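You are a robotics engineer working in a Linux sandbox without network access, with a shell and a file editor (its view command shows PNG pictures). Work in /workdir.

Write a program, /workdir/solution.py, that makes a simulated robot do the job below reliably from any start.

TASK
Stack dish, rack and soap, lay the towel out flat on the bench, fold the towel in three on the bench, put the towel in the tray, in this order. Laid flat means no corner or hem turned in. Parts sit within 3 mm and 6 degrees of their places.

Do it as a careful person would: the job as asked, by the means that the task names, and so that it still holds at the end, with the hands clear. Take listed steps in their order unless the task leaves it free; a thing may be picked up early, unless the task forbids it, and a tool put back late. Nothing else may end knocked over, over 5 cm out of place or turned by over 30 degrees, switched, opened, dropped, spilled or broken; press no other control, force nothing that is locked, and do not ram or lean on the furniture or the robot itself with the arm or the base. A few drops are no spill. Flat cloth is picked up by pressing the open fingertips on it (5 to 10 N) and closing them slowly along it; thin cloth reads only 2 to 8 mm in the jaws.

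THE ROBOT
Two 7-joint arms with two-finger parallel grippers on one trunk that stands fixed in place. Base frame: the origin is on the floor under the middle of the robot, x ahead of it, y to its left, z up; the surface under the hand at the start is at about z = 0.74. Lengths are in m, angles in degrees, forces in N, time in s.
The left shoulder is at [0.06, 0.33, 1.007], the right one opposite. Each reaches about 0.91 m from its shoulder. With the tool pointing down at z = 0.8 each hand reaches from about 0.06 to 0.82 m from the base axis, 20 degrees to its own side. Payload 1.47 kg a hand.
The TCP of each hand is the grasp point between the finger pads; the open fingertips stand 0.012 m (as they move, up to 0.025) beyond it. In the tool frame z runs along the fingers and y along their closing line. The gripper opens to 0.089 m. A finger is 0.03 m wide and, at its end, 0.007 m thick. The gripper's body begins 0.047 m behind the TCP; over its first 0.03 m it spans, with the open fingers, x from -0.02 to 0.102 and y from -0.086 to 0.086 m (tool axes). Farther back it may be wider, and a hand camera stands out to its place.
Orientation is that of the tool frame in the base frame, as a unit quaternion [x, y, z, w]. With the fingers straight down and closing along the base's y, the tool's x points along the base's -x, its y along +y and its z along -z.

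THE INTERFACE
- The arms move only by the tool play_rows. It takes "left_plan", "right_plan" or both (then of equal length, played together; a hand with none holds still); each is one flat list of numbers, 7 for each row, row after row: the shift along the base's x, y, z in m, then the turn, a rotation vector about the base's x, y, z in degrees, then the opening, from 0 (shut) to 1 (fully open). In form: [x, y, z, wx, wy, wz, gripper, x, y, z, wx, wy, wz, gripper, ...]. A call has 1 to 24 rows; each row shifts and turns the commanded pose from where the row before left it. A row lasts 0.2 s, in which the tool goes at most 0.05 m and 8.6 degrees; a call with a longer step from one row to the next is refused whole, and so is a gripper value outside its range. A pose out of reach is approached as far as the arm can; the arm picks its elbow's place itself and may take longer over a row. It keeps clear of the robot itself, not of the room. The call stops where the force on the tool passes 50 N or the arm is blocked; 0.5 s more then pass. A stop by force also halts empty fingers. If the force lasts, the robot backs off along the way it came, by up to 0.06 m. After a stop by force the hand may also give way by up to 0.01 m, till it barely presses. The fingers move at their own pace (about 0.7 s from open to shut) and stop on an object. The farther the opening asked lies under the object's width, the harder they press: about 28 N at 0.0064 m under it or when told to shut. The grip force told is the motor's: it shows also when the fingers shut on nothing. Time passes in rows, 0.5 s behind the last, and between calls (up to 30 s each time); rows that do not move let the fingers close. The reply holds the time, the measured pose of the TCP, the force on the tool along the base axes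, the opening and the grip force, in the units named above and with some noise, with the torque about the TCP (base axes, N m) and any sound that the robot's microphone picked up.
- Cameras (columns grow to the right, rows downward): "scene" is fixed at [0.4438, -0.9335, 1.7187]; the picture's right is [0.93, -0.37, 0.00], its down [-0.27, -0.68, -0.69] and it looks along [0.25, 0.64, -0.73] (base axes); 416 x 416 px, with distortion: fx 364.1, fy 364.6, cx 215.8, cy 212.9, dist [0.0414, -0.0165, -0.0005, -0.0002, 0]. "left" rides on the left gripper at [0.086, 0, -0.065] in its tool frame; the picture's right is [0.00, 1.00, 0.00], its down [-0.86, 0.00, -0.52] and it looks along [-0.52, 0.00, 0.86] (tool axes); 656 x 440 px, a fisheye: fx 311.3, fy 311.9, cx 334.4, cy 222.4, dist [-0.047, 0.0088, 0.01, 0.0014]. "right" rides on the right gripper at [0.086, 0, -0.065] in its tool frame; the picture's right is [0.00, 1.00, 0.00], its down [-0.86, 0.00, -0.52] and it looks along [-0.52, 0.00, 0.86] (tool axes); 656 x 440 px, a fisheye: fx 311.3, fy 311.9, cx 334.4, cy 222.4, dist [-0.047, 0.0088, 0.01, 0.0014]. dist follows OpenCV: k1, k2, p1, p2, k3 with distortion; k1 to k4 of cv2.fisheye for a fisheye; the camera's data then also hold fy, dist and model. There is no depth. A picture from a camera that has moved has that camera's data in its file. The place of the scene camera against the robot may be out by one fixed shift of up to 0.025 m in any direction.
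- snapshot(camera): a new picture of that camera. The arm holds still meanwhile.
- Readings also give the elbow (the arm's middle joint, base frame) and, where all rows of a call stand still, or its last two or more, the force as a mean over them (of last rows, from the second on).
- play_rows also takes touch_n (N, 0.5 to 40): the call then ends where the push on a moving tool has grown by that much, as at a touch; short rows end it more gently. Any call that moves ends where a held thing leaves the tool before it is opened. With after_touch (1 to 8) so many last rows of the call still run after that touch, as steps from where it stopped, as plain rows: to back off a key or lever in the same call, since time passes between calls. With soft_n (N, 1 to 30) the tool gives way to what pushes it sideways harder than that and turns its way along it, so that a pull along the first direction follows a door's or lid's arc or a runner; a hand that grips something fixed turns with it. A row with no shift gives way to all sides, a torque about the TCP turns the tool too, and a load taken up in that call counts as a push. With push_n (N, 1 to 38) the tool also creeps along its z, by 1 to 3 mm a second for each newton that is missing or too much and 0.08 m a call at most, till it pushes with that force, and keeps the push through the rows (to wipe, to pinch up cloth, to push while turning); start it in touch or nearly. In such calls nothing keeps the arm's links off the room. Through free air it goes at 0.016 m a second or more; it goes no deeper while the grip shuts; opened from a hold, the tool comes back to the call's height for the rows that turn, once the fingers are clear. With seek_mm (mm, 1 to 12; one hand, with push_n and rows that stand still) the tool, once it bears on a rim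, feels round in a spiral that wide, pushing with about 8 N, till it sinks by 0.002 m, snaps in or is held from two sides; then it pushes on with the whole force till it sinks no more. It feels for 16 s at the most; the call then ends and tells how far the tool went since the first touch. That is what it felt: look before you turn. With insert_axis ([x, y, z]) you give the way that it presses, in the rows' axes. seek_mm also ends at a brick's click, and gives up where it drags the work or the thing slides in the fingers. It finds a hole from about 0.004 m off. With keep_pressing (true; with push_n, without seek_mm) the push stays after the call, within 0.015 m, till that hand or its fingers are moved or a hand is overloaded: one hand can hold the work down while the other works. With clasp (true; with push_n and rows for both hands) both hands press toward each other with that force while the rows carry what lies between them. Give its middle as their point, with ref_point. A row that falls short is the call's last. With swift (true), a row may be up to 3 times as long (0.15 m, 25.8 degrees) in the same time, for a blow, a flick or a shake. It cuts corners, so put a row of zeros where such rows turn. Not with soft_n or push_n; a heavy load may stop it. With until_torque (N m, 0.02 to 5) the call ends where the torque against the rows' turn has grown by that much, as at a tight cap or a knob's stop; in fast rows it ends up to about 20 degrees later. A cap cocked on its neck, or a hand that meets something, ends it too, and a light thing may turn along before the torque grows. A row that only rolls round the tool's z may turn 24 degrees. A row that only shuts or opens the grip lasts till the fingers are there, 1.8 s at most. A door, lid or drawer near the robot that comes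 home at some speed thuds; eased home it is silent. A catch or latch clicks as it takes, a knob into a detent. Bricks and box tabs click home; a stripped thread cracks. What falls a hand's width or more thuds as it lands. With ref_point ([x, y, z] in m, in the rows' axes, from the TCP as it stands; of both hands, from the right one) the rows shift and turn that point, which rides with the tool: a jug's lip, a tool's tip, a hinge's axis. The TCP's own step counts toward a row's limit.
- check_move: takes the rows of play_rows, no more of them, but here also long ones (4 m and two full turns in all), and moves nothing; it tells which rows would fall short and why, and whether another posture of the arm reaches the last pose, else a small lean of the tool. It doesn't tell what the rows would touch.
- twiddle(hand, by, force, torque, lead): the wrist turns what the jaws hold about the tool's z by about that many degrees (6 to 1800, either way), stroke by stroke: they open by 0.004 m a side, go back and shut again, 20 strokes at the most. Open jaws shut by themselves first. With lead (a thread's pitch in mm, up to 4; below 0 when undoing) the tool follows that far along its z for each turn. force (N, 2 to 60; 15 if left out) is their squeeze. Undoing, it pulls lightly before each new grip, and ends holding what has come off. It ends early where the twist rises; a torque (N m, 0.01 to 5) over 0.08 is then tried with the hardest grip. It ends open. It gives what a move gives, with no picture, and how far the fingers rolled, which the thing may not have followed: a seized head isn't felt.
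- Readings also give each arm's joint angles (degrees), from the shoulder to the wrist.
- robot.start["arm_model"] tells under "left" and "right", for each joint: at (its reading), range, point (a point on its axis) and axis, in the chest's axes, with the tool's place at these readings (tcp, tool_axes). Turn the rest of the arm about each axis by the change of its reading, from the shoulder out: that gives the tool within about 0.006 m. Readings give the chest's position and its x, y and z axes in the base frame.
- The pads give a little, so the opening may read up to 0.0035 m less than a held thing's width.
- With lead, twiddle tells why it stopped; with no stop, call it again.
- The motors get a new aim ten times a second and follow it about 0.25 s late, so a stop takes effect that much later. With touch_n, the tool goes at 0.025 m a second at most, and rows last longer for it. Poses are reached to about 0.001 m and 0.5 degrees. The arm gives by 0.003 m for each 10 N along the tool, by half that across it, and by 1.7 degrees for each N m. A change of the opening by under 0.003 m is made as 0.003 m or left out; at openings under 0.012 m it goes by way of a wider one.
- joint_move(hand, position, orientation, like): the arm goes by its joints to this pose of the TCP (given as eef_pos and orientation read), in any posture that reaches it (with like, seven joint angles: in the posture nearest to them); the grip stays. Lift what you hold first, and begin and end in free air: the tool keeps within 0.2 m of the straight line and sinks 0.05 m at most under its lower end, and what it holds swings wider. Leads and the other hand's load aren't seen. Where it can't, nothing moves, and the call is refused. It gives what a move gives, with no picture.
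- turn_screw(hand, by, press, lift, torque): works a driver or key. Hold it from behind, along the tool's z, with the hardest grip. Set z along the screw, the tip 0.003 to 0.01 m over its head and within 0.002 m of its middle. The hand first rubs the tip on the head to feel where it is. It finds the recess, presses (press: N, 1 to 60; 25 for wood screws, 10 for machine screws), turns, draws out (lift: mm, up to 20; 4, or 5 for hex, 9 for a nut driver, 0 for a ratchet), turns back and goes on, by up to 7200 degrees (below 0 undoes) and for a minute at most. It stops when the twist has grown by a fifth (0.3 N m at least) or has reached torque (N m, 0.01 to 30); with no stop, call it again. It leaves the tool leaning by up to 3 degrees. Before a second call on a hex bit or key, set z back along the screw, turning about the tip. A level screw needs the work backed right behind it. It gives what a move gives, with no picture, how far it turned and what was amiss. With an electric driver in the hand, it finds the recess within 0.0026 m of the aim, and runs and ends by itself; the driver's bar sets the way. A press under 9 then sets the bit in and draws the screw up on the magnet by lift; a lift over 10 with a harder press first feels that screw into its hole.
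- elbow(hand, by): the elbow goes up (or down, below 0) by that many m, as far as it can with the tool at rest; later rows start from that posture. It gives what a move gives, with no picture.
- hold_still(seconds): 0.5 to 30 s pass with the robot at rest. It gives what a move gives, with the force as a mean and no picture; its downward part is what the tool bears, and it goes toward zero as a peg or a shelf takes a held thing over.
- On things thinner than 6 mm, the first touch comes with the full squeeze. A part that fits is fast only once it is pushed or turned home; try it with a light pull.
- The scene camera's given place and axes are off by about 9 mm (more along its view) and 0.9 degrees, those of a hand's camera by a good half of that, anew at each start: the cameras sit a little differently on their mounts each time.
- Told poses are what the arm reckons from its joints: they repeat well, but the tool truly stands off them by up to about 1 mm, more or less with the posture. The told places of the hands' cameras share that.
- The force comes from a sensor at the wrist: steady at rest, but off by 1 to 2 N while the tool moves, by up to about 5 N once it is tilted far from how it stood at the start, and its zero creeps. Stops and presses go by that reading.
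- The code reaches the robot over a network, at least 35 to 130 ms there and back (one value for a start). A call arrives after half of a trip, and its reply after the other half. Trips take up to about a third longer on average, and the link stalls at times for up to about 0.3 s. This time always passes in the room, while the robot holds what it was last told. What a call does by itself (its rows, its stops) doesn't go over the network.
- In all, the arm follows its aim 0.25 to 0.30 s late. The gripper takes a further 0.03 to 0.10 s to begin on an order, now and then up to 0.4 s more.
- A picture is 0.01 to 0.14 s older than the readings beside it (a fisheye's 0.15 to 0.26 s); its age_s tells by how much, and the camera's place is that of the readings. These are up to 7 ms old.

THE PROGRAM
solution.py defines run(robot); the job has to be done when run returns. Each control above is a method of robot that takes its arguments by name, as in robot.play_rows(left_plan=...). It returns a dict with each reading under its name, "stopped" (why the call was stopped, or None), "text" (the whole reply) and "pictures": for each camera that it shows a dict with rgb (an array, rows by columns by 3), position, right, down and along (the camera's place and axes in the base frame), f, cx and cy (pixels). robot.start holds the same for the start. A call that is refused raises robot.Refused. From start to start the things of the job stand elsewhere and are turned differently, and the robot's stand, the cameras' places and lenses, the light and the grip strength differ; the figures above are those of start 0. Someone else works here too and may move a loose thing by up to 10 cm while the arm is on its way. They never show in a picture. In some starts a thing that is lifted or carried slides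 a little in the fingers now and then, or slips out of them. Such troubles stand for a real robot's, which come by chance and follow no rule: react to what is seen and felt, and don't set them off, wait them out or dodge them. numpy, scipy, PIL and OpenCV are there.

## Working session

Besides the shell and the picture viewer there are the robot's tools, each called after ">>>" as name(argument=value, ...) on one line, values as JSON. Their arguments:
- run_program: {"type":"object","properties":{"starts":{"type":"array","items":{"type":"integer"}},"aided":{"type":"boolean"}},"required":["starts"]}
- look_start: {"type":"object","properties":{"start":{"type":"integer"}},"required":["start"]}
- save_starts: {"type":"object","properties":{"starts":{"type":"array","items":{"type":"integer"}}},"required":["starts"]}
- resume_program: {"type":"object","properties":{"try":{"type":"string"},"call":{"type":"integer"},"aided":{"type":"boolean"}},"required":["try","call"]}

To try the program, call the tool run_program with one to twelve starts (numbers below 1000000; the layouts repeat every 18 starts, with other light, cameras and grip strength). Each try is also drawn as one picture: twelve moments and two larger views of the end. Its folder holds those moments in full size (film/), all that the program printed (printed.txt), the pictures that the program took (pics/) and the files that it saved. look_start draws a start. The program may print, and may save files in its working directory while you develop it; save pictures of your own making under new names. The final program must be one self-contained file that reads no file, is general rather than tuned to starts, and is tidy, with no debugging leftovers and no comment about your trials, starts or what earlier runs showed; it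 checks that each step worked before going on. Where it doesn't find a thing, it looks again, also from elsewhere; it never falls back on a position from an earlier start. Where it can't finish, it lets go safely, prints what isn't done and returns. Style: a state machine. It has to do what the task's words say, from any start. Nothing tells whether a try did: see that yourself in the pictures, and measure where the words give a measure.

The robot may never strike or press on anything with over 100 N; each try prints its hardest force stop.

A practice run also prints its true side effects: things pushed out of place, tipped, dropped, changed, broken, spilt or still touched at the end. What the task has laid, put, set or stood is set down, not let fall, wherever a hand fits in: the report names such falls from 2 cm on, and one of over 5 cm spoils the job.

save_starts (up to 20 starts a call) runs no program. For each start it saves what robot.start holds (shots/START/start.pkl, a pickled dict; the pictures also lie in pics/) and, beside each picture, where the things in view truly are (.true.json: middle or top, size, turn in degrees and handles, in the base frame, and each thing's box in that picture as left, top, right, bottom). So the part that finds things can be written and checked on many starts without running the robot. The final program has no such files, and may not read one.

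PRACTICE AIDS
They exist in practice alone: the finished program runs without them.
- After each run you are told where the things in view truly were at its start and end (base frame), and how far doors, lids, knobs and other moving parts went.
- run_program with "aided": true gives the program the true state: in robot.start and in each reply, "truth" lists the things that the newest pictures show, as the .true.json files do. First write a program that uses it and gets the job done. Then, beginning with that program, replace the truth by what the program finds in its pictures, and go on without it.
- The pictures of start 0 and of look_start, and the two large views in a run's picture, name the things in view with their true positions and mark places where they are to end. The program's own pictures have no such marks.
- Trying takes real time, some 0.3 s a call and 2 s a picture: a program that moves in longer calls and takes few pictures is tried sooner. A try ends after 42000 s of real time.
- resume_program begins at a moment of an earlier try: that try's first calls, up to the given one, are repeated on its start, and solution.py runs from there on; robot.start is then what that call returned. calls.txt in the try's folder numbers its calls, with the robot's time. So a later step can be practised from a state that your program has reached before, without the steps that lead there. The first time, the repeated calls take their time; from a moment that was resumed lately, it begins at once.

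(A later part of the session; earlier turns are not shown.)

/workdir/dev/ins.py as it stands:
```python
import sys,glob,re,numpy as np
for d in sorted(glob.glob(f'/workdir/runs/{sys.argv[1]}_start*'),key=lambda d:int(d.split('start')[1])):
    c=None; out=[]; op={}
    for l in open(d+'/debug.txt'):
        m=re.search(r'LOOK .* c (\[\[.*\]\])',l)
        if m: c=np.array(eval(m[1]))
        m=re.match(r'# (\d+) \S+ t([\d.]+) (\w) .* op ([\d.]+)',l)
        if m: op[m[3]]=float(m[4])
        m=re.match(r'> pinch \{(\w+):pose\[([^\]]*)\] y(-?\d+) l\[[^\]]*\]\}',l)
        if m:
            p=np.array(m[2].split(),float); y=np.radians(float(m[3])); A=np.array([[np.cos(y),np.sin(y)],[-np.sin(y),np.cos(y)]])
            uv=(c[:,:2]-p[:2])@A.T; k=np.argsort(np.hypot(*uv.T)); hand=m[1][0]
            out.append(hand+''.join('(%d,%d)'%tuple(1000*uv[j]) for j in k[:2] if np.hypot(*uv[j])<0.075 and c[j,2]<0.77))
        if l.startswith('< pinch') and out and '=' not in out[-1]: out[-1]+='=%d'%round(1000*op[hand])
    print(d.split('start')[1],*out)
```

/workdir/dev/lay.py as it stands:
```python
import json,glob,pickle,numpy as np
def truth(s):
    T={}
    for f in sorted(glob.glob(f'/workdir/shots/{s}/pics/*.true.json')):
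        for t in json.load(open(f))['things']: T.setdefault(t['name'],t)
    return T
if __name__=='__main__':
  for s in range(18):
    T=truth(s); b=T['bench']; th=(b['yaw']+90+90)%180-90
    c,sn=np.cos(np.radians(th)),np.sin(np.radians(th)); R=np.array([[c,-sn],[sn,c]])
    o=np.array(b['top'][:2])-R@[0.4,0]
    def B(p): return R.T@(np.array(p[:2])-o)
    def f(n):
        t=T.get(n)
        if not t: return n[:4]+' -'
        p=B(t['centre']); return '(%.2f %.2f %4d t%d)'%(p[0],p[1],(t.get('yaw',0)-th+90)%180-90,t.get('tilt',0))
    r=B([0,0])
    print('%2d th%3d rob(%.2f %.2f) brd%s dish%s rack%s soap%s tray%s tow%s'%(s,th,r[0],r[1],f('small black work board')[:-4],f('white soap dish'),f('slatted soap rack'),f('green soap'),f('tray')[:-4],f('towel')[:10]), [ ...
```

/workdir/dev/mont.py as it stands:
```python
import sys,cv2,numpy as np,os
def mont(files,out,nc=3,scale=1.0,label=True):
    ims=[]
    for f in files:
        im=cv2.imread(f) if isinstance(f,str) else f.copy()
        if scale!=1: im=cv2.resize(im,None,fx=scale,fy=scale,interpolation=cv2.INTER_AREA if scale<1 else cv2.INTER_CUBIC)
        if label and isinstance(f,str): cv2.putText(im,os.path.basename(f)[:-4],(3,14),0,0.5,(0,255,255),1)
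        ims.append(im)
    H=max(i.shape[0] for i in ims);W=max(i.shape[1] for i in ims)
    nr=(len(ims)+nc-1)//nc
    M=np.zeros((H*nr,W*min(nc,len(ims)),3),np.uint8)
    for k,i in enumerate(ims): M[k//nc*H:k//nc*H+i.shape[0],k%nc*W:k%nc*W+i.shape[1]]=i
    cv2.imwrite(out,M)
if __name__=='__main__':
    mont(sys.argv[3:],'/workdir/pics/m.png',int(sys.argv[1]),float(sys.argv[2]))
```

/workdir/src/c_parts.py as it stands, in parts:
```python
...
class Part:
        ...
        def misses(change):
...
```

```bash
cd /workdir; python3 dev/rep.py 024; python3 dev/ins.py 024 | tail -30; df -h /workdir | tail -1; du -sh runs
```

```text
0 {.21 [.159 .250]} heap p0/9 d0.32 p8/8 d0.48 p7/6 peak p7/6 sp0.232 {.84 [.392 .304]} B30 hem p4/4 {1.00 [.406 .306]} B40w hem p6/6 {1.00 [.408 .307]} A40 hem p6/4 {1.00 [.404 .306]} B22 hem p3/3 {.96 [.388 .310]} B40w? hem p8/8 {1.00 [.407 .306]} B30w hem p4/4 {.97 [.39 .310]} B40w? hem p8/6 {1.00 [.406 .306]} A30 hem p4/4 {1.00 [.406 .306]} t483
1 {.22 [.167 .238]} heap p0/11 d0.35 p5/10 d0.44 p5/9 peak p5/5 sp0.221 {.30 [.429 .188]} heap p0/6 d0.27 p5/5 d0.51 !!# 108 play_13 t236.9 r [0.5876, 0.0259, 0.7639] F [-1.0, 0.0, 1.1] op 0.0359 0.2 q 38 46 -6 83 5 50 130 push_n=7.0 stopped in row 7 (right hand): the  p5/6 peak p4/6 sp0.217 {.86 [.383 .294]} A30 hem p6/4 {1.00 [.394 .296]} B30 hem p4/6 {1.00 [.396 .297]} B40w hem p6/6 {1.00 [.397 .297]} A40 hem p6/5 {1.00 [.396 .296]} B22 hem p3/4 {1.00 [.396 .297]} t499
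2 {.20 [.156 .250]} heap p8/0 d0.37 p8/7 d0.50 p7/4 peak p4/4 sp0.235 {.93 [.399 .308]} B30 hem p4/4 [x: x ] {.33 [.163 .310]} heap p0/11 d0.43 p6/10 peak p5/10 sp0.222 {.89 [.398 .302]} B40w? hem p3/3 [x: x ] {.28 [.121 .322]} heap p13/0 d0.23 p12/7 d0.37 p7/6 d0.52 p6/8 peak p4/8 sp0.235 {.93 [.397 .308]} t569
4 {.21 [.158 .253]} heap p0/10 d0.36 p7/10 d0.52 p6/5 peak p4/5 sp0.253 {.94 [.403 .308]} B40w? hem [take_hem: the towel has been moved] [x: x ] {.94 [.404 .309]} B40w? hem [take_hem: the towel has been moved] [x: x ] {.94 [.404 .308]} B40w? hem [take_hem: the towel has been moved] [x: x ] {.94 [.404 .308]} heap p0/5 d0.49 p4/5 peak p4/5 sp0.221 {.80 [.393 .297]} B40w? hem [take_hem: the towel has been moved] [x: x ] {.80 [.393 .297]} B40w? hem [take_hem: the towel has been moved] [x: x ] {.80 [.393 .297]} B40w? hem [take_hem: the towel has been moved] [x: x ] {.80 [.396 .299]} heap p0/8 d0.41 p8/8 d0.43 p8/7 d0.51 !!# 255 play_13 t530.4 l [0.5012, -0.1922, 0.7638] F [-0.2, 0.4, 1.3] op 0.0439 0.2 q 49 57 1 64 -1 58 135 push_n=7.0 stopped in row 6 (left hand): the  p6/7 peak p4/7 sp0.242 {.93 [.402 .310]} t594
5 {.32 [.239 .211]} heap p0/7 d0.38 p5/7 d0.48 p5/6 peak p6/6 sp0.239 {.87 [.384 .297]} B40w? hem p8/6 {.99 [.400 .293]} B22 hem p4/2 {.95 [.378 .303]} B30w hem p6/4 {.88 [.348 .298]} A30 hem p6/5 {1.00 [.393 .298]} B30 hem p4/5 {.96 [.379 .302]} B40w hem p6/7 [overlook: the towel does not show as a whole] t424
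6 {.21 [.155 .252]} heap p9/0 d0.36 p8/7 d0.49 !!# 45 play_3 t102.6 l [0.4344, -0.125, 0.7826] F [-0.2, -0.2, -0.1] op 0.0 16.3 q 51 36 -1 98 0 45 147 stopped in row 3 (left hand): the held thing lef MISS0/7 p9/7 peak p9/5 !!# 75 joint_move REFUSED it found no way there; nothing moved !!stopped = self.rig.follow(paths, step=step, **options) t152
7 {.21 [.171 .220]} heap p0/8 d0.36 p5/8 d0.52 !!# 45 play_13 t95.0 r [0.4407, -0.0674, 0.7643] F [0.2, -0.5, 1.0] op 0.0372 0.0 q 25 19 9 130 -5 30 132 push_n=7.0 stopped in row 7 (right hand): the  p5/8 peak p4/8 sp0.213 {.85 [.389 .299]} B40w? hem p5/8 {1.00 [.405 .302]} B40w hem p5/7 {1.00 [.406 .302]} A40 hem p4/6 {1.00 [.400 .304]} B40w? hem p4/7 {.88 [.356 .304]} B40w? hem p8/5 {.97 [.381 .304]} B22 hem !!# 179 play_3 t368.5 l [0.4361, 0.0788, 0.7874] F [0.1, -0.1, -0.2] op 0.0039 8.9 q 29 14 3 132 -1 33 -56 stopped in row 3 (right hand): the held thing !!# 179 play_3 t368.5 r [0.4327, -0.1685, 0.7867] F [0.0, -0.1, -0.3] op 0.0 23.0 q 19 7 4 142 -1 30 114 stopped in row 3 (right hand): the held thing l MISS4/0 [take_hem: the hem was not caught] [x: x ] {.69 [.368 .304]} heap [take_tip: the right arm has no room at a pose] [x: x ] {.69 [.368 .304]} heap [take_tip: the right arm has no room at a pose] [x: x ] {.69 [.368 .304]} heap [take_tip: the right arm has no room at a pose] [x: x ] {.69 [.368 .302]} heap [take_tip: the right arm has no room at a pose] [x: x ] {.69 [.37 .304]} heap p0/10 d0.50 p4/9 peak p7/9 sp0.206 {.54 [.374 .248]} t538
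8 {.24 [.196 .208]} heap p0/11 d0.30 p8/10 d0.45 !!# 48 play_13 t115.8 r [0.3889, -0.0931, 0.7634] F [0.0, 0.1, 0.1] op 0.046 0.0 q 36 11 0 142 0 26 143 push_n=7.0 stopped in row 6 (right hand): the he p8/5 peak p6/5 sp0.210 {.86 [.399 .307]} B22 hem p4/2 {1.00 [.411 .308]} B30w hem p4/2 {1.00 [.412 .307]} A30 hem p4/4 {1.00 [.407 .306]} B30 hem p4/4 {.96 [.392 .310]} B40w? hem p15/7 {.95 [.390 .316]} B40w? hem p14/5 [overlook: the towel does not show as a whole] t439
9 {.19 [.158 .230]} heap p0/12 d0.27 p8/11 d0.45 p6/7 peak p4/7 sp0.217 {.86 [.390 .299]} B40w hem p5/4 {1.00 [.402 .302]} A40 hem p5/5 {1.00 [.4 .302]} B22 hem !!# 118 play_3 t259.7 l [0.3616, 0.1034, 0.7852] F [-0.1, 0.2, -0.1] op 0.0023 28.1 q 35 3 1 148 0 28 -54 stopped in row 3 (right hand): the held thing  !!# 118 play_3 t259.7 r [0.3556, -0.1403, 0.7857] F [-0.2, -1.1, 0.0] op 0.0 9.0 q -3 -1 36 153 1 27 123 stopped in row 3 (right hand): the held thing l MISS2/0 [take_hem: the hem was not caught] [x: x ] {.81 [.400 .302]} B40w? hem p7/5 [overlook: the towel does not show as a whole] t333
10 {.20 [.152 .238]} heap p0/12 d0.34 p5/11 d0.43 p5/8 d0.47 p6/8 peak p5/8 sp0.225 {.89 [.386 .294]} B30w hem p6/4 {1.00 [.396 .296]} A30 hem p4/3 {.99 [.394 .297]} B40w? hem p6/4 {1.00 [.399 .296]} B30 hem p4/4 {1.00 [.394 .296]} B40w hem p4/6 {1.00 [.397 .296]} A40 hem p6/4 {1.00 [.391 .298]} B22 hem !!# 210 play_3 t458.7 l [0.3638, 0.0775, 0.7857] F [-0.3, 0.2, 0.1] op 0.0008 0.0 q 12 7 27 144 -5 29 -47 stopped in row 3 (left hand): the held thing l !!# 210 play_3 t458.7 r [0.361, -0.1676, 0.7864] F [-1.0, -1.3, -0.2] op 0.0024 27.7 q -5 -3 34 155 3 27 116 stopped in row 3 (left hand): the held thin MISS1/2 [take_hem: the hem was not caught] [x: x ] {.82 [.392 .298]} t481
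12 {.20 [.163 .244]} heap p0/10 d0.36 p6/9 d0.50 p6/7 peak p4/7 sp0.232 {.82 [.396 .302]} B40w hem p6/5 {1.00 [.409 .306]} A40 hem p5/6 {1.00 [.405 .307]} B22 hem !!# 118 play_3 t263.1 l [0.3261, 0.1225, 0.7858] F [0.0, -0.3, -0.6] op 0.0032 27.9 q 23 -3 14 156 2 26 -59 stopped in row 3 (right hand): the held thin !!# 118 play_3 t263.1 r [0.3045, -0.1206, 0.7858] F [-0.1, -0.2, -0.2] op 0.0 22.4 q 0 -7 43 159 11 26 127 stopped in row 3 (right hand): the held thing MISS3/0 [take_hem: the hem was not caught] [x: x ] {.80 [.404 .307]} B40w? hem p6/7 [overlook: the towel does not show as a whole] t334
13 {.20 [.158 .220]} heap p0/10 d0.33 p5/9 d0.50 p5/5 peak p5/7 sp0.228 {.66 [.400 .260]} heap [take_tip: the left arm has no room at a pose] [x: x ] {.66 [.403 .26 ]} heap p7/0 d0.42 p7/8 d0.50 p5/8 peak p5/7 sp0.208 {.66 [.410 .246]} heap [take_tip: the left arm has no room at a pose] [x: x ] {.66 [.410 .246]} heap [take_tip: the left arm has no room at a pose] [x: x ] {.66 [.411 .246]} heap [take_tip: the left arm has no room at a pose] [x: x ] {.66 [.410 .246]} heap [take_tip: the left arm has no room at a pose] [x: x ] {.66 [.410 .246 ]} heap [take_tip: the left arm has no room at a pose] [x: x ] {.66 [.410 .246]} heap [take_tip: the left arm has no room at a pose] [x: x ] {.66 [.411 .245]} heap [take_tip: the left arm has no room at a pose] [x: x ] {.66 [.411 .246]} heap [take_tip: the left arm has no room at a pose] [x: x ] {.66 [.410 .246]} heap [take_tip: the left arm has no room at a pose] [x: x ] {.66 [.410 .246]} heap [take_tip: the left arm has no room at a pose] [x: x ] {.66 [.410 .246]} heap [take_tip: the left arm has no room at a pose] [x: x ] {.66 [.410 .246]} heap [take_tip: the left arm has no room at a pose] [x: x ] {.66 [.410 .246]} heap [take_tip: the left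 arm has no room at a pose] [x: x ] {.66 [.411 .246]} heap [take_tip: the left arm has no room at a pose] [x: x ] {.66 [.410 .246]} heap [take_tip: the left arm has no room at a pose] [x: x ] {.66 [.410 .245]} heap [take_tip: the left arm has no room at a pose] [x: x ] {.66 [.411 .246]} heap [take_tip: the left arm has no room at a pose] [x: x ] {.66 [.410 .246]} heap [take_tip: the left arm has no room at a pose] [x: x ] {.66 [.410 .246]} heap [take_tip: the left arm has no room at a pose] [x: x ] {.66 [.410 .246]} heap [take_tip: the left arm has no room at a pose] [x: x ] {.66 [.410 .246]} heap [take_tip: the left arm has no room at a pose] [x: x ] {.66 [.410 .246]} heap [take_tip: the left arm has no room at a pose] [x: x ] {.66 [.410 .247]} heap [take_tip: the left arm has no room at a pose] [x: x ] {.66 [.410 .246]} heap [take_tip: the left arm has no room at a pose] [x: x ] {.66 [.410 .246 ]} heap [take_tip: the left arm has no room at a pose] [x: x ] {.66 [.410 .246]} heap [take_tip: the left arm has no room at a pose] [x: x ] {.66 [.410 .246]} heap [take_tip: the left arm has no room at a pose] [x: x ] {.66 [.410 .246]} heap p7/0 d0.42 p6/7 d0.51 p8/7 peak p7/6 sp0.222 {.79 [.397 .294]} t543
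0 r(1,-31)=9 l(-28,-4)=8 r(22,1)=6 l(18,1)=7
1 r(5,-34)=11 l(24,0)=5 r(27,-1)=9 r(25,-5)=5 r(38,-3)=6 l(23,5)=5 r(26,-4)=6 l(23,1)=4
2 l(36,8)=8 r(21,4)=7 l(21,4)=7 l(22,7)=4 r(-62,-20)(0,-66)=11 l(23,3)=6 l(23,4)=5 l(1,2)(37,8)=13 r(23,6)(-22,12)=7 l(21,3)=7 r(22,1)=8 l(22,6)=4
4 r(9,-25)=10 l(14,3)=7 r(27,8)=5 l(13,2)=4 r(43,8)=5 l(14,3)=4 l(14,4)=4 r(40,9)=8 l=8 r(27,5)=7 l(15,6)=6 l(14,5)=4
5 r(-6,-33)=7 l(23,-4)=5 r(19,-4)=6 l(24,-2)=6
6 l(32,0)=9 r(24,-3)=7 l(21,-3)=0 l(29,-1)=9 r(23,-1)=5
7 r(0,-27)=8 l(-22,0)=5 r(21,-2)=8 l(22,0)=4 r(-16,-17)=10 l(26,0)=4 l(25,4)=7
8 r(4,-26)=11 l(-16,54)=8 r(14,-5)=5 l(30,3)=6
9 r(4,-32)=12 l(-16,28)=8 r(29,-2)=7 l(19,1)=4
10 r(1,-28)=12 l(23,-3)=5 r(26,-2)=8 l(24,-1)=6 l(22,1)=5
12 r(3,-25)=10 l(16,-2)=6 r(27,0)=7 l(18,0)=4
13 r(1,-24)=10 l(24,-4)=5 r(-22,6)=5 r(27,5)=7 l(39,-3)=7 r(17,-39)=8 l(23,-7)=5 r(28,5)=7 l(37,-2)=7 r(-7,-20)=7 l(24,-6)=8 r(28,4)=6
/dev/vda        252G  1.6G   80G   2% /
143M	runs
```

```bash
cd /workdir; cat dev/top.py dev/base.py dev/ins.py; ls shots/0 shots/0/pics
```

```text
"""top.py RUN [starts] : rectified overlook pictures"""
exec(open('/workdir/dev/h.py').read())
def rect(g,e,half=0.27,pitch=0.002,mid=None):
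    v=view_of(g,e,e['mount']); t=tr(e,'towel'); mid=(t['centre'] if t else v.camera()[0]) if mid is None else mid
    G=Grid(mid,half,CLOTH_Z,pitch); im=v.sample(v.rgb,v.project(G.points))[...,::-1]; im=np.clip(im*150/np.median(im[...,2]),0,255).astype(np.uint8).copy()
    if t:
        for p in t['own_corners']: cv2.circle(im,tuple(G.pixels(p).astype(int)),2,(0,255,0) if p[2]<0.747 else (255,0,0),-1)
    return np.ascontiguousarray(np.rot90(im[::-1]))
if __name__=='__main__':
    run=sys.argv[1]; ims=[]
    for d in sorted(glob.glob(f'/workdir/runs/{run}_start*'),key=lambda d:int(d.split('start')[1])):
        n=d.split('start')[1]
        if len(sys.argv)>2 and n not in sys.argv[2:]: continue
        g,log=load_run(os.path.basename(d))
        for k,e in list(enumerate(log))[1:]:
            if e['tag']=='overlook':
                im=rect(g,e); t=tr(e,'towel'); cv2.putText(im,'%s[%d] %s'%(n,k,t['lies_open'] if t else ''),(3,14),0,0.5,(0,255,255),1); ims.append(im)
    mont(ims,'/workdir/pics/m.png',min(7,len(ims)),1)
import time, pickle
import numpy as np, cv2
from scipy.spatial.transform import Rotation as Rot

def down(yaw=0.0, pitch=0.0):
    """tool down, camera on the far side; pitch>0 swings the fingers toward the camera's side"""
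    R0 = np.diag([1.0, -1.0, -1.0])
    return Rot.from_euler('z', yaw, degrees=True).as_matrix() @ Rot.from_euler('y', -pitch, degrees=True).as_matrix() @ R0

ST0={'arm_model': {'left': {'at': [-40.12, -15.2, 33.94, 121.06, 8.85, 71.78, 170.12], 'range': [[-175.0, 175.0], [-116.0, 118.0], [-175.0, 175.0], [-3.0, 181.0], [-175.0, 175.0], [-95.0, 178.0], [-175.0, 175.0]], 'point': [[0.06, 0.33, 0.0], [0.06, 0.33, 0.0], [0.0013, 0.2805, 0.2828], [0.0523, 0.2852, 0.2942], [0.3985, 0.3335, 0.2602], [0.3985, 0.3335, 0.2602], [0.4734, 0.3466, 0.1633]], 'axis': [[0.0, 0.0, -1.0], [-0.6443, 0.7647, 0.0], [0.2005, 0.1689, -0.965], [-0.1226, 0.9816, 0.1463], [-0.9361, -0.1633, 0.3116], [-0.1719, 0.9851, 0.0001], [-0.001, -0.0002, 1.0]], 'slides': [False, False, False, False, False, False, False], 'tcp': [0.4736, 0.3466, 0.0135], 'tool_axes': [[-1.0, -0.0003, -0.001], [-0.0003, 1.0, 0.0002], [0.001, 0.0002, -1.0]]}, 'right': {'at': [53.6, -19.42, -15.8, 118.78, -5.28, 80.0, -140.41], 'range': [[-175.0, 175.0], [-116.0, 118.0], [-175.0, 175.0], [-3.0, 181.0], [-175.0, 175.0], [-95.0, 178.0], [-175.0, 175.0]], 'point': [[0.06, -0.33, 0.0], [0.06, -0.33, 0.0], [0.0022, -0.4084, 0.2763], [0.042, -0.3785, 0.2931], [0.3168, -0.1606, 0.3096], [0.3168, -0.1606, 0.3096], [0.3754, -0.1122, 0.2126]], 'axis': [[0.0, 0.0, 1.0], [-0.8049, 0.5934, 0.0], [-0.1972, -0.2676, 0.9431], [-0.6222, 0.7776, 0.0905], [0.759, 0.6275, -0.1738], [-0.6372, 0.7707, -0.0001], [-0.0001, -0.0002, -1.0]], 'slides': [False, False, False, False, False, False, False], 'tcp': [0.3754, -0.1122, 0.0628], 'tool_axes': [[-1.0, 0.0002, 0.0001], [0.0002, 1.0, -0.0002], [-0.0001, -0.0002, -1.0]]}}, 'chest position': [-0.0001, -0.0001, 1.0071], 'chest axes': [[1.0, -0.0004, 0.0], [0.0004, 1.0, 0.0], [0.0, 0.0, 1.0]]}
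class Bot:
    def __init__(s, robot):
        s.r = robot; s.last = robot.start; s.log = []
        s.grip = {h: min(1.0, robot.start[h+'_opening']/0.0888) if robot.start[h+'_finger_force'] < 5 else 0.0 for h in ('left','right')}
    def pos(s,h): return np.array(s.last[h+'_eef_pos'],float)
    def rot(s,h): return Rot.from_quat(s.last[h+'_orientation']).as_matrix()
    def play(s, **kw):
        t=time.time()
        s.last = s.r.play_rows(**kw)
        if s.last['stopped']: print('STOP', s.last['stopped'])
        return s.last
    def move(s, goals, step=0.04, turn=7.5, **kw):
        """goals: hand -> (pos, R, grip)"""
        d={}; n=1
        for h,(p,R,g) in goals.items():
            dp = np.zeros(3) if p is None else np.array(p)-s.pos(h)
            w = np.zeros(3) if R is None else Rot.from_matrix(R@s.rot(h).T).as_rotvec(degrees=True)
            if g is not None: s.grip[h]=g
            d[h]=(dp,w); n=max(n,int(np.ceil(np.linalg.norm(dp)/step)),int(np.ceil(np.linalg.norm(w)/turn)))
        left=n
        while left>0:
            k=min(24,left); left-=k
            a={h+'_plan':[float(v) for v in np.tile(np.r_[dp/n,w/n,s.grip[h]],k)] for h,(dp,w) in d.items()}
            s.play(**a,**kw)
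            if s.last['stopped']: break
        return s.last
    def q(s,h): return np.array(s.last[h+'_joint angles'],float)
    def kin(s,h):
        st=s.r.start if 'arm_model' in s.r.start else ST0
        return Kin(st['arm_model'][h],st['chest position'],st['chest axes'])
    def jm(s,h,p,R):
        K=s.kin(h); ref=np.array([0,0,0,90,0,90,0.])
        q,e=K.ik(np.array(p,float),R,np.array([20,10,10,110,0,60,20.]),ref)
        print('jm',h,q.round(0),round(e,4))
        s.last=s.r.joint_move(hand=h,position=[float(v) for v in p],orientation=[float(v) for v in Rot.from_matrix(R).as_quat()],like=[float(v) for v in q])
        print('   ->',s.last[h+'_joint angles'],s.last['clock'],s.last['stopped'])
    def tell(s,h):
        l=s.last
        print(l['clock'],h,l[h+'_eef_pos'],'F',l[h+'_contact_force'],'open',l[h+'_opening'],l[h+'_finger_force'],'q',l[h+'_joint angles'],[x for x in l['text'].split('\n') if 'reach' in x or 'sound' in x])
    def towel(s,r):
        for t in r.get('truth',[]):
            if t['name']=='towel': print('   towel',t['own_corners'],t['lies_open'],t['top_z']); return t
    def truth(s,cam='scene'):
        return s.towel(s.snap(cam))
    def pinch(s,h,xy,yaw,op=0.5,n=3,force=7,pitch=0):
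        R=down(yaw,pitch)
        s.move({h:([xy[0],xy[1],0.785],R,op)})
        s.move({h:([xy[0],xy[1],0.745],R,op)},touch_n=2); s.tell(h)
        plan=[]
        for o in np.linspace(op,0,n+1)[1:]: plan+=[0,0,0,0,0,0,float(o)]
        s.play(**{h+'_plan':plan},push_n=force); s.grip[h]=0; s.tell(h)
    def top(s,h,c,height=0.4,yaw=0):
        R=down(yaw,31)
        s.move({h:(np.array([c[0],c[1],0.74+height])-R@np.array([0.086,0,-0.065]),R,None)})
        return s.snap(h)
    def snap(s,cam):
        r=s.r.snapshot(camera=cam); 
        s.log.append({k:v for k,v in r.items()})
        return r
    def save(s,name='log.pkl'):
        pickle.dump(s.log,open(name,'wb'))

class Kin:
    def __init__(s, m, chest, axes):
        A=np.array(axes,float).T
        s.at=np.array(m['at']); s.lim=np.array(m['range'])
        s.P=np.array(m['point'])@A.T+chest; s.W=np.array(m['axis'])@A.T
        s.W/=np.linalg.norm(s.W,axis=1)[:,None]
        s.tcp=A@np.array(m['tcp'])+chest; s.R=A@np.array(m['tool_axes']).T
    def fk(s,q):
        Rs=Rot.from_rotvec(s.W*np.radians(q-s.at)[:,None]).as_matrix()
        R=np.eye(3); t=np.zeros(3); P=[];W=[]
        for i in range(7):
            P.append(R@s.P[i]+t); W.append(R@s.W[i])
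            t=t+R@(s.P[i]-Rs[i]@s.P[i]); R=R@Rs[i]
        return R@s.tcp+t, R@s.R, np.array(P), np.array(W)
    def ik(s,p,R,q0,ref=None,iters=40):
        q=np.array(q0,float)
        for it in range(iters):
            x,X,P,W=s.fk(q)
            e=np.r_[p-x,0.3*Rot.from_matrix(R@X.T).as_rotvec()]
            J=np.vstack([np.cross(W,x-P).T,0.3*W.T])
            Ji=J.T@np.linalg.inv(J@J.T+1e-4*np.eye(6))
            dq=Ji@e
            if ref is not None and it<iters-8:
                d=np.radians(ref-q); d[6]=0
                dq=dq+0.5*(np.eye(7)-Ji@J)@d
            dq*=min(1,0.3/max(1e-9,np.abs(dq).max()))
            q+=np.degrees(dq)
        return q,np.linalg.norm(e)
import sys,glob,re,numpy as np
for d in sorted(glob.glob(f'/workdir/runs/{sys.argv[1]}_start*'),key=lambda d:int(d.split('start')[1])):
    c=None; out=[]; op={}
    for l in open(d+'/debug.txt'):
        m=re.search(r'LOOK .* c (\[\[.*\]\])',l)
        if m: c=np.array(eval(m[1]))
        m=re.match(r'# (\d+) \S+ t([\d.]+) (\w) .* op ([\d.]+)',l)
        if m: op[m[3]]=float(m[4])
        m=re.match(r'> pinch \{(\w+):pose\[([^\]]*)\] y(-?\d+) l\[[^\]]*\]\}',l)
        if m:
            p=np.array(m[2].split(),float); y=np.radians(float(m[3])); A=np.array([[np.cos(y),np.sin(y)],[-np.sin(y),np.cos(y)]])
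            uv=(c[:,:2]-p[:2])@A.T; k=np.argsort(np.hypot(*uv.T)); hand=m[1][0]
            out.append(hand+''.join('(%d,%d)'%tuple(1000*uv[j]) for j in k[:2] if np.hypot(*uv[j])<0.075 and c[j,2]<0.77))
        if l.startswith('< pinch') and out and '=' not in out[-1]: out[-1]+='=%d'%round(1000*op[hand])
    print(d.split('start')[1],*out)
shots/0:
pics
start.pkl

shots/0/pics:
000_left.json
000_left.png
000_left.true.json
000_right.json
000_right.png
000_right.true.json
000_scene.json
000_scene.png
000_scene.true.json
```

```bash
cd /workdir
for s in 5 8 9 12; do echo == $s; grep -v '^ ' runs/024_start$s/debug.txt | tail -19 | cut -c1-230 | grep -E 'LOOK|overlook'; done; grep -E 'strays|edge|take_hem' runs/024_start4/debug.txt | head -8 | cut -c1-200;  grep -n -B8 'TROUBLE x' runs/024_start2/debug.txt | cut -c1-200 | head -24
```

```text
== 5
> overlook [ 0.496 -0.018] 0.0000
# 192 LOOK left [33] towel open 0.83 top 0.765 c [[0.386, -0.134, 0.743], [0.429, 0.161, 0.743], [0.707, 0.13, 0.75], [0.644, -0.156, 0.751]]
# 194 LOOK left [34] towel open 0.83 top 0.765 c [[0.386, -0.134, 0.743], [0.429, 0.161, 0.743], [0.707, 0.13, 0.75], [0.644, -0.156, 0.751]]
# 196 LOOK left [35] towel open 0.83 top 0.765 c [[0.386, -0.134, 0.743], [0.429, 0.161, 0.743], [0.707, 0.13, 0.75], [0.644, -0.156, 0.751]]
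# 198 LOOK left [36] towel open 0.83 top 0.765 c [[0.386, -0.134, 0.743], [0.429, 0.161, 0.743], [0.707, 0.13, 0.75], [0.644, -0.156, 0.751]]
< overlook TROUBLE the towel does not show as a whole
== 8
> overlook [ 0.5142 -0.0608] 0.0000
# 194 LOOK left [37] towel open 0.95 top 0.753 c [[0.385, -0.212, 0.743], [0.396, 0.086, 0.743], [0.754, 0.078, 0.752], [0.746, -0.212, 0.743]]
# 196 LOOK left [38] towel open 0.95 top 0.753 c [[0.385, -0.212, 0.743], [0.396, 0.086, 0.743], [0.754, 0.078, 0.752], [0.746, -0.212, 0.743]]
# 198 LOOK left [39] towel open 0.95 top 0.753 c [[0.385, -0.212, 0.743], [0.396, 0.086, 0.743], [0.754, 0.078, 0.752], [0.746, -0.212, 0.743]]
# 200 LOOK left [40] towel open 0.95 top 0.753 c [[0.385, -0.212, 0.743], [0.396, 0.086, 0.743], [0.754, 0.078, 0.752], [0.746, -0.212, 0.743]]
< overlook TROUBLE the towel does not show as a whole
== 9
> overlook [ 0.5505 -0.0183] 0.0000
# 148 LOOK left [25] towel open 0.80 top 0.770 c [[0.767, -0.184, 0.744], [0.644, 0.069, 0.743], [0.575, 0.196, 0.743], [0.411, -0.006, 0.743]]
# 150 LOOK left [26] towel open 0.80 top 0.770 c [[0.767, -0.184, 0.744], [0.644, 0.069, 0.743], [0.575, 0.196, 0.743], [0.411, -0.006, 0.743]]
# 153 LOOK left [27] towel open 0.80 top 0.770 c [[0.767, -0.184, 0.744], [0.644, 0.069, 0.743], [0.575, 0.196, 0.743], [0.411, -0.006, 0.743]]
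# 155 LOOK left [28] towel open 0.80 top 0.770 c [[0.767, -0.184, 0.744], [0.644, 0.069, 0.743], [0.575, 0.196, 0.743], [0.411, -0.006, 0.743]]
< overlook TROUBLE the towel does not show as a whole
== 12
> overlook [ 0.5041 -0.0157] -5.0000
# 146 LOOK left [25] towel open 0.82 top 0.760 c [[0.693, -0.205, 0.745], [0.607, 0.037, 0.742], [0.509, 0.245, 0.756], [0.351, -0.003, 0.743]]
# 148 LOOK left [26] towel open 0.82 top 0.760 c [[0.693, -0.205, 0.745], [0.607, 0.037, 0.742], [0.509, 0.245, 0.756], [0.351, -0.003, 0.743]]
# 150 LOOK left [27] towel open 0.82 top 0.760 c [[0.693, -0.205, 0.745], [0.607, 0.037, 0.742], [0.509, 0.245, 0.756], [0.351, -0.003, 0.743]]
# 152 LOOK left [28] towel open 0.82 top 0.760 c [[0.693, -0.205, 0.745], [0.607, 0.037, 0.742], [0.509, 0.245, 0.756], [0.351, -0.003, 0.743]]
< overlook TROUBLE the towel does not show as a whole
> edge 0.0000 -1
< edge patch[ 0.3665 -0.0416] a-18.5 [0.     0.1058]
> take_hem sheet patch[ 0.5538 -0.1116] a3.4 [0.4039 0.3083] area 0.969 patch[ 0.359  -0.1224] a5.0 [0.     0.2971] -1
> strays_from sheet patch[ 0.5538 -0.1116] a3.4 [0.4039 0.3083] area 0.969
< strays_from 0.021770328
< take_hem TROUBLE the towel has been moved
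> take_hem sheet patch[ 0.5542 -0.1124] a3.5 [0.4041 0.3097] area 0.975 patch[ 0.359  -0.1234] a5.1 [0.     0.2951] -1
> strays_from sheet patch[ 0.5542 -0.1124] a3.5 [0.4041 0.3097] area 0.975
133-# 78 play_5 t179.6 r [0.4228, -0.0413, 0.7726] F [-0.3, 0.5, 0.2] T [-0.07, -0.04, 0.0] op 0.0384 0.1 q 37 18 0 129 -1 32 129 touch_n=4 
134-# 79 play_13 t183.4 l [0.4416, 0.2058, 0.7685] F [-2.0, -0.4, 7.2] op 0.0044 28.5 q -19 12 35 142 -16 28 -59 push_n=7.0 
135-# 79 play_13 t183.4 r [0.4425, -0.0402, 0.7678] F [-2.4, 0.6, 7.4] op 0.0044 28.3 q 36 21 0 126 -1 32 127 push_n=7.0 
136-# 80 play_3 t184.6 l [0.4407, 0.2066, 0.7851] F [0.1, -0.5, 0.3] op 0.0044 28.0 q -21 9 38 143 -11 30 -63 
137-# 80 play_3 t184.6 r [0.4419, -0.042, 0.7844] F [0.0, 0.6, 0.1] op 0.0044 28.3 q 36 18 0 126 0 34 127 
138-< pinch True
139-# 81 play_21 t189.5 l [0.3268, 0.1948, 1.1951] F [0.3, -0.8, -0.5] op 0.0044 28.2 q -17 -33 25 104 14 105 -81 
140-# 81 play_21 t189.5 r [0.3269, -0.0541, 1.1946] F [0.0, 0.7, -0.2] op 0.0044 28.1 q 37 -12 6 92 1 100 134 
141:TROUBLE x TROUBLE the right arm has no room for a move
--
262-# 149 play_5 t345.4 r [0.4731, -0.1064, 0.7711] F [-0.4, 0.1, 0.8] T [-0.03, -0.05, -0.01] op 0.0488 0.2 q 11 20 16 128 -10 32 111 touch_n=4 
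263-# 150 play_13 t348.6 l [0.4414, 0.1156, 0.7688] F [-2.0, -1.2, 7.4] op 0.0085 11.2 q 28 14 1 135 0 28 -45 push_n=7.0 
264-# 150 play_13 t348.6 r [0.4973, -0.0999, 0.7697] F [-2.5, -0.3, 7.6] op 0.0032 27.8 q 12 23 15 123 -11 34 111 push_n=7.0 
265-# 151 play_3 t350.4 l [0.4407, 0.1173, 0.7854] F [-0.1, -0.7, 0.1] op 0.0032 28.0 q 28 12 1 135 0 31 -46 
266-# 151 play_3 t350.4 r [0.4965, -0.1007, 0.7857] F [-0.3, 0.7, -0.2] op 0.0032 28.4 q 11 21 16 123 -9 36 110 
267-< pinch True
268-# 152 play_22 t355.4 l [0.3265, 0.1824, 1.1954] F [-0.1, -0.8, 0.0] op 0.0032 28.3 q 24 -27 2 104 1 102 -62 
269-# 152 play_22 t355.4 r [0.3264, -0.0424, 1.1953] F [0.0, 0.8, -0.5] op 0.0032 28.2 q 20 -12 22 91 4 100 132 
270:TROUBLE x TROUBLE the right arm has no room for a move
```

View /workdir/runs/024_start5/film.png

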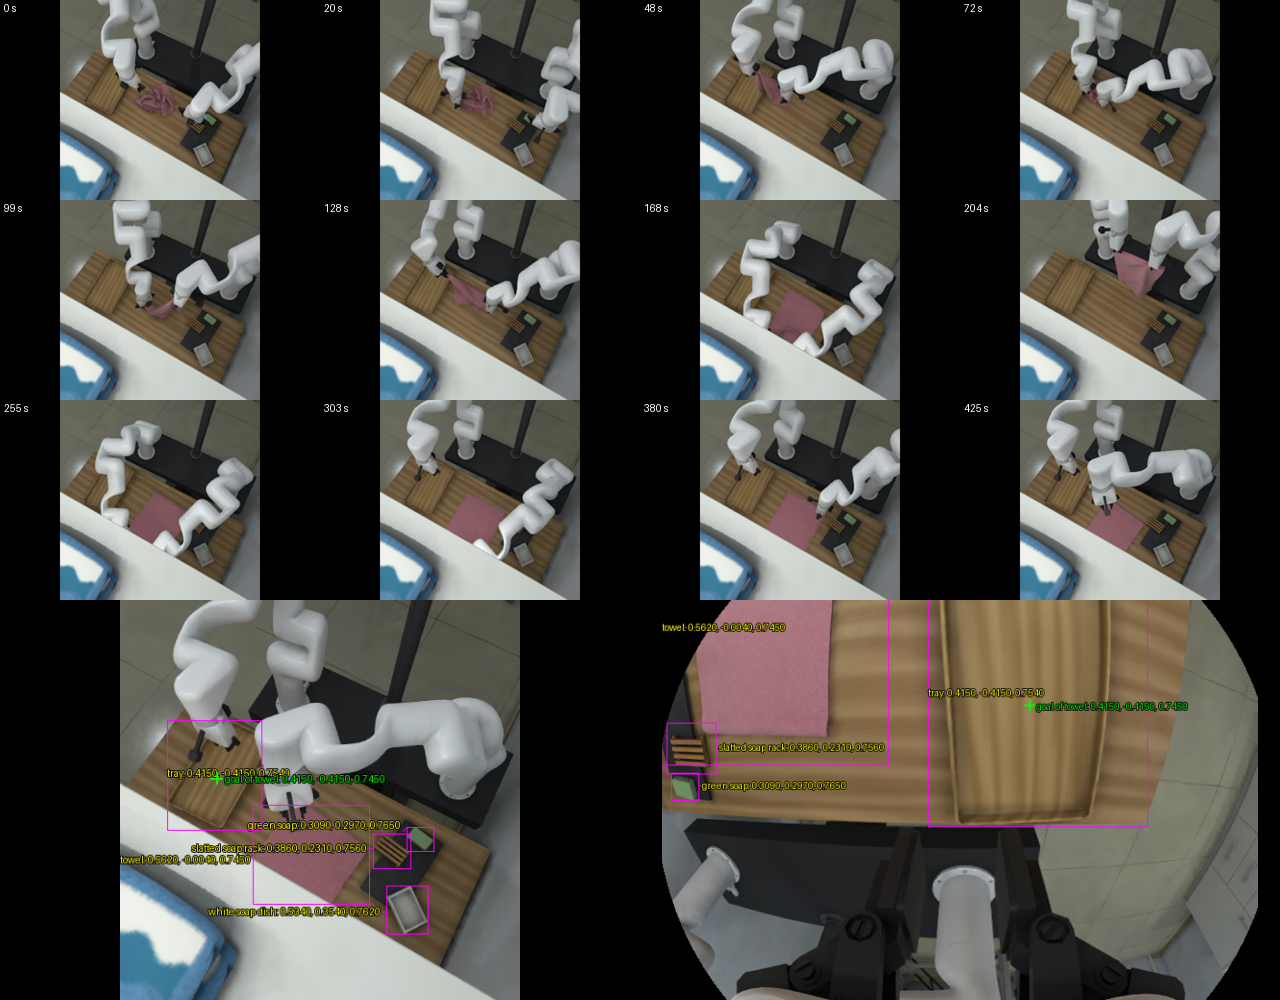

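```bash
cd /workdir; cat dev/h.py; grep -n -A22 'STATE B40w$' runs/024_start5/debug.txt | tail -22 | cut -c1-170 | grep -vE '^[0-9]+-(>|<) strays'; sed -n '/# 18[3-9] /p;/# 190 /p' runs/024_start5/debug.txt | cut -c1-140
```

```text
"""dev header: loads the sources and gives offline helpers"""
import glob,pickle,sys,time,json,os
for _f in sorted(glob.glob('/workdir/src/[a-y]_*.py')): exec(compile(open(_f).read(),_f,'exec'))
sys.path.insert(0,'/workdir/dev')
from lay import truth
from mont import mont
np.set_printoptions(precision=3,suppress=True,linewidth=190)
class Fake:
    class Refused(Exception): pass
    def __init__(s,n): s.start=pickle.load(open(f'/workdir/shots/{n%18}/start.pkl','rb'))
def true_bench(n):
    b=truth(n%18)['bench']; return Patch(b['top'],wrap(b['yaw']+90,180),(0.8,1.2))
def true_patch(n,name):
    t=truth(n%18)[name]; return Patch(t['centre'],t['yaw'],t['size'][:2])
def load_run(run):
    """-> rig, list of (entry, picture)"""
    n=int(run.split('start')[1]); log=pickle.load(open(f'/workdir/runs/{run}/log.pkl','rb'))
    files=[f for f in sorted(glob.glob(f'/workdir/runs/{run}/pics/*.png')) if not os.path.basename(f).startswith('000') and 'scene' not in f]
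    g=Rig(Fake(n)); g.bench=true_bench(n)
    for e,f in zip(log,files[-len(log):]): e['picture']['rgb']=cv2.imread(f)[...,::-1].copy(); e['file']=f
    return g,log
def view_of(g,e,mount):
    g.now=e['now']; return View(g,e['hand'],e['picture'],mount)
NAMES={'dish':'white soap dish','rack':'slatted soap rack','soap':'green soap','board':'small black work board'}
def tr(e,kind):
    return next((t for t in e['truth'] or [] if t['name']==NAMES.get(kind,kind)),None)
def err(part,t):
    if part is None: return 'NONE'
    if t is None: return 'no truth s%.2f'%part.support
    d=(part.p-t['centre'])*1000
    return '(%.1f %.1f %.1f y%.1f t%.0f/%d s%.2f)'%(*d,wrap(part.yaw-t['yaw'],180),part.tilt,t['tilt'],part.support)
def draw(view,parts,scale=2,pad=25):
    im=cv2.resize(view.rgb[...,::-1].astype(np.uint8),None,fx=scale,fy=scale,interpolation=cv2.INTER_CUBIC); al=[]
    for p in parts:
        if p is None: continue
        px=(view.project(p.edges(view.camera()[0])[0])+0.5)*scale-0.5; al.append(px)
        for u in px: cv2.circle(im,tuple((u*4).astype(int)),4,(0,0,255),-1,cv2.LINE_AA,2)
    if al:
        al=np.vstack(al); lo=np.maximum(al.min(0)-pad,0).astype(int); hi=(al.max(0)+pad).astype(int); im=im[lo[1]:hi[1],lo[0]:hi[0]]
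    return im
324-> take_hem sheet patch[ 0.5158 -0.0129] a-1.0 [0.3791 0.3023] area 0.924 patch[ 0.3405 -0.012 ] a-0.6 [0.    0.298] -1
325-# 174 play_10 t379.6 l [0.3578, 0.1115, 0.8417] F [-0.2, -0.1, 0.1] op 0.0887 0.1 q 13 -7 23 147 5 39 -57 
326-# 175 joint t383.7 r [0.3554, -0.1358, 0.8404] F [0.9, 0.5, 0.2] op 0.0397 0.1 q 32 -9 1 150 0 39 123 
327-# 176 play_3 t384.9 r [0.3559, -0.137, 0.8414] F [0.4, 0.4, 0.3] op 0.0887 0.2 q 31 -10 1 150 0 39 123 
328-# 177 LOOK left [31] towel open 0.96 top 0.753 c [[0.7, -0.167, 0.743], [0.7, 0.129, 0.752], [0.342, 0.137, 0.743], [0.339, -0.161, 0.743]]
329-# 178 LOOK right [32] towel open 0.96 top 0.753 c [[0.7, -0.167, 0.743], [0.7, 0.129, 0.752], [0.342, 0.137, 0.743], [0.339, -0.161, 0.743]]
332-> pinch {left:pose[0.3577 0.1118 0.7709] y-91 l[-0. -0.], right:pose[ 0.3553 -0.1362  0.7709] y-91 l[0. 0.]} 0.0480 [ 0.024  -0.0002]
333-# 179 play_4 t386.5 l [0.3575, 0.1118, 0.7956] F [0.1, 0.0, 0.1] op 0.0476 0.0 q 12 0 24 149 0 30 -53 
334-# 179 play_4 t386.5 r [0.3547, -0.1361, 0.7959] F [0.5, 0.4, 0.1] op 0.0487 0.1 q 31 -2 1 152 0 29 124 
335-# 180 play_5 t388.1 l [0.3575, 0.1117, 0.7708] F [0.0, 0.0, 0.3] T [0.01, 0.01, 0.0] op 0.0476 0.0 q 12 5 23 149 -5 25 -50 touch_n=4 
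336-# 180 play_5 t388.1 r [0.3551, -0.1355, 0.7707] F [0.4, 0.4, 0.5] T [-0.04, 0.05, 0.0] op 0.0487 0.0 q 31 2 1 153 0 24 124 touch_n=4 
337-# 181 play_13 t391.2 l [0.381, 0.1105, 0.7699] F [-2.6, -0.1, 7.1] op 0.0075 9.2 q 11 8 21 145 -7 26 -51 push_n=7.0 
338-# 181 play_13 t391.2 r [0.3789, -0.135, 0.7698] F [-1.7, 0.8, 7.1] op 0.0081 7.4 q 30 5 1 148 0 25 121 push_n=7.0 
339-# 182 play_3 t392.4 l [0.3812, 0.1116, 0.7873] F [-0.3, -0.2, 0.0] op 0.0064 5.5 q 10 5 22 145 -4 29 -53 
340-# 182 play_3 t392.4 r [0.3787, -0.136, 0.7869] F [0.1, 0.3, 0.3] op 0.0067 3.5 q 30 2 1 148 0 28 121 
341-< pinch True
342-# 183 play_21 t397.2 l [0.227, 0.1056, 1.1949] F [-0.1, -0.3, -0.3] op 0.0064 4.8 q 19 -35 19 107 11 105 -51 
343-# 183 play_21 t397.2 r [0.2264, -0.1419, 1.1946] F [0.7, 0.9, 0.4] op 0.0067 3.0 q 33 -37 7 110 5 106 131 
344-# 184 play_24 t402.6 l [0.6667, 0.1057, 0.7775] F [-1.0, -0.4, 3.1] op 0.0067 6.2 q 12 47 11 80 -10 53 -63 
345-# 184 play_24 t402.6 r [0.6665, -0.1417, 0.7765] F [0.3, 0.8, 1.1] op 0.0067 3.6 q 21 44 -5 84 5 50 104 
# 183 play_21 t397.2 l [0.227, 0.1056, 1.1949] F [-0.1, -0.3, -0.3] op 0.0064 4.8 q 19 -35 19 107 11 105 -51 
# 183 play_21 t397.2 r [0.2264, -0.1419, 1.1946] F [0.7, 0.9, 0.4] op 0.0067 3.0 q 33 -37 7 110 5 106 131 
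# 184 play_24 t402.6 l [0.6667, 0.1057, 0.7775] F [-1.0, -0.4, 3.1] op 0.0067 6.2 q 12 47 11 80 -10 53 -63 
# 184 play_24 t402.6 r [0.6665, -0.1417, 0.7765] F [0.3, 0.8, 1.1] op 0.0067 3.6 q 21 44 -5 84 5 50 104 
# 185 play_3 t404.2 l [0.6659, 0.1059, 0.7758] F [0.6, -0.1, 1.6] op 0.0296 0.1 q 11 47 11 80 -10 53 -63 
# 185 play_3 t404.2 r [0.6667, -0.1418, 0.7764] F [0.5, 0.5, 0.0] op 0.0296 0.0 q 21 44 -5 84 5 50 104 
# 186 play_5 t406.0 l [0.7258, 0.106, 0.7768] F [-0.7, -0.1, 0.8] op 0.0296 1.3 q 13 62 10 53 -10 65 -67 
# 186 play_5 t406.0 r [0.7271, -0.1413, 0.7768] F [0.7, 0.7, 0.4] op 0.0296 0.1 q 18 59 -5 58 5 62 103 
# 187 play_4 t407.4 l [0.7256, 0.1055, 0.8562] F [-0.7, 0.2, -0.9] op 0.0296 0.0 q 13 58 11 46 -9 75 -67 
# 187 play_4 t407.4 r [0.7262, -0.1414, 0.8567] F [0.4, 0.6, 0.4] op 0.0296 0.1 q 18 54 -5 54 5 72 103 
# 188 play_1 t408.9 r [0.7269, -0.1416, 0.8887] F [0.4, 0.4, 0.2] op 0.0296 0.1 q 18 53 -6 49 5 77 104 
# 189 play_12 t412.7 r [0.4006, -0.3295, 1.0507] F [0.3, 0.6, 0.4] op 0.0296 0.0 q 10 -27 -8 128 -4 78 4 
# 190 play_1 t413.6 l [0.7263, 0.1054, 0.8696] F [-0.2, 0.2, 0.1] op 0.0296 0.1 q 14 58 11 44 -9 78 -68 
```

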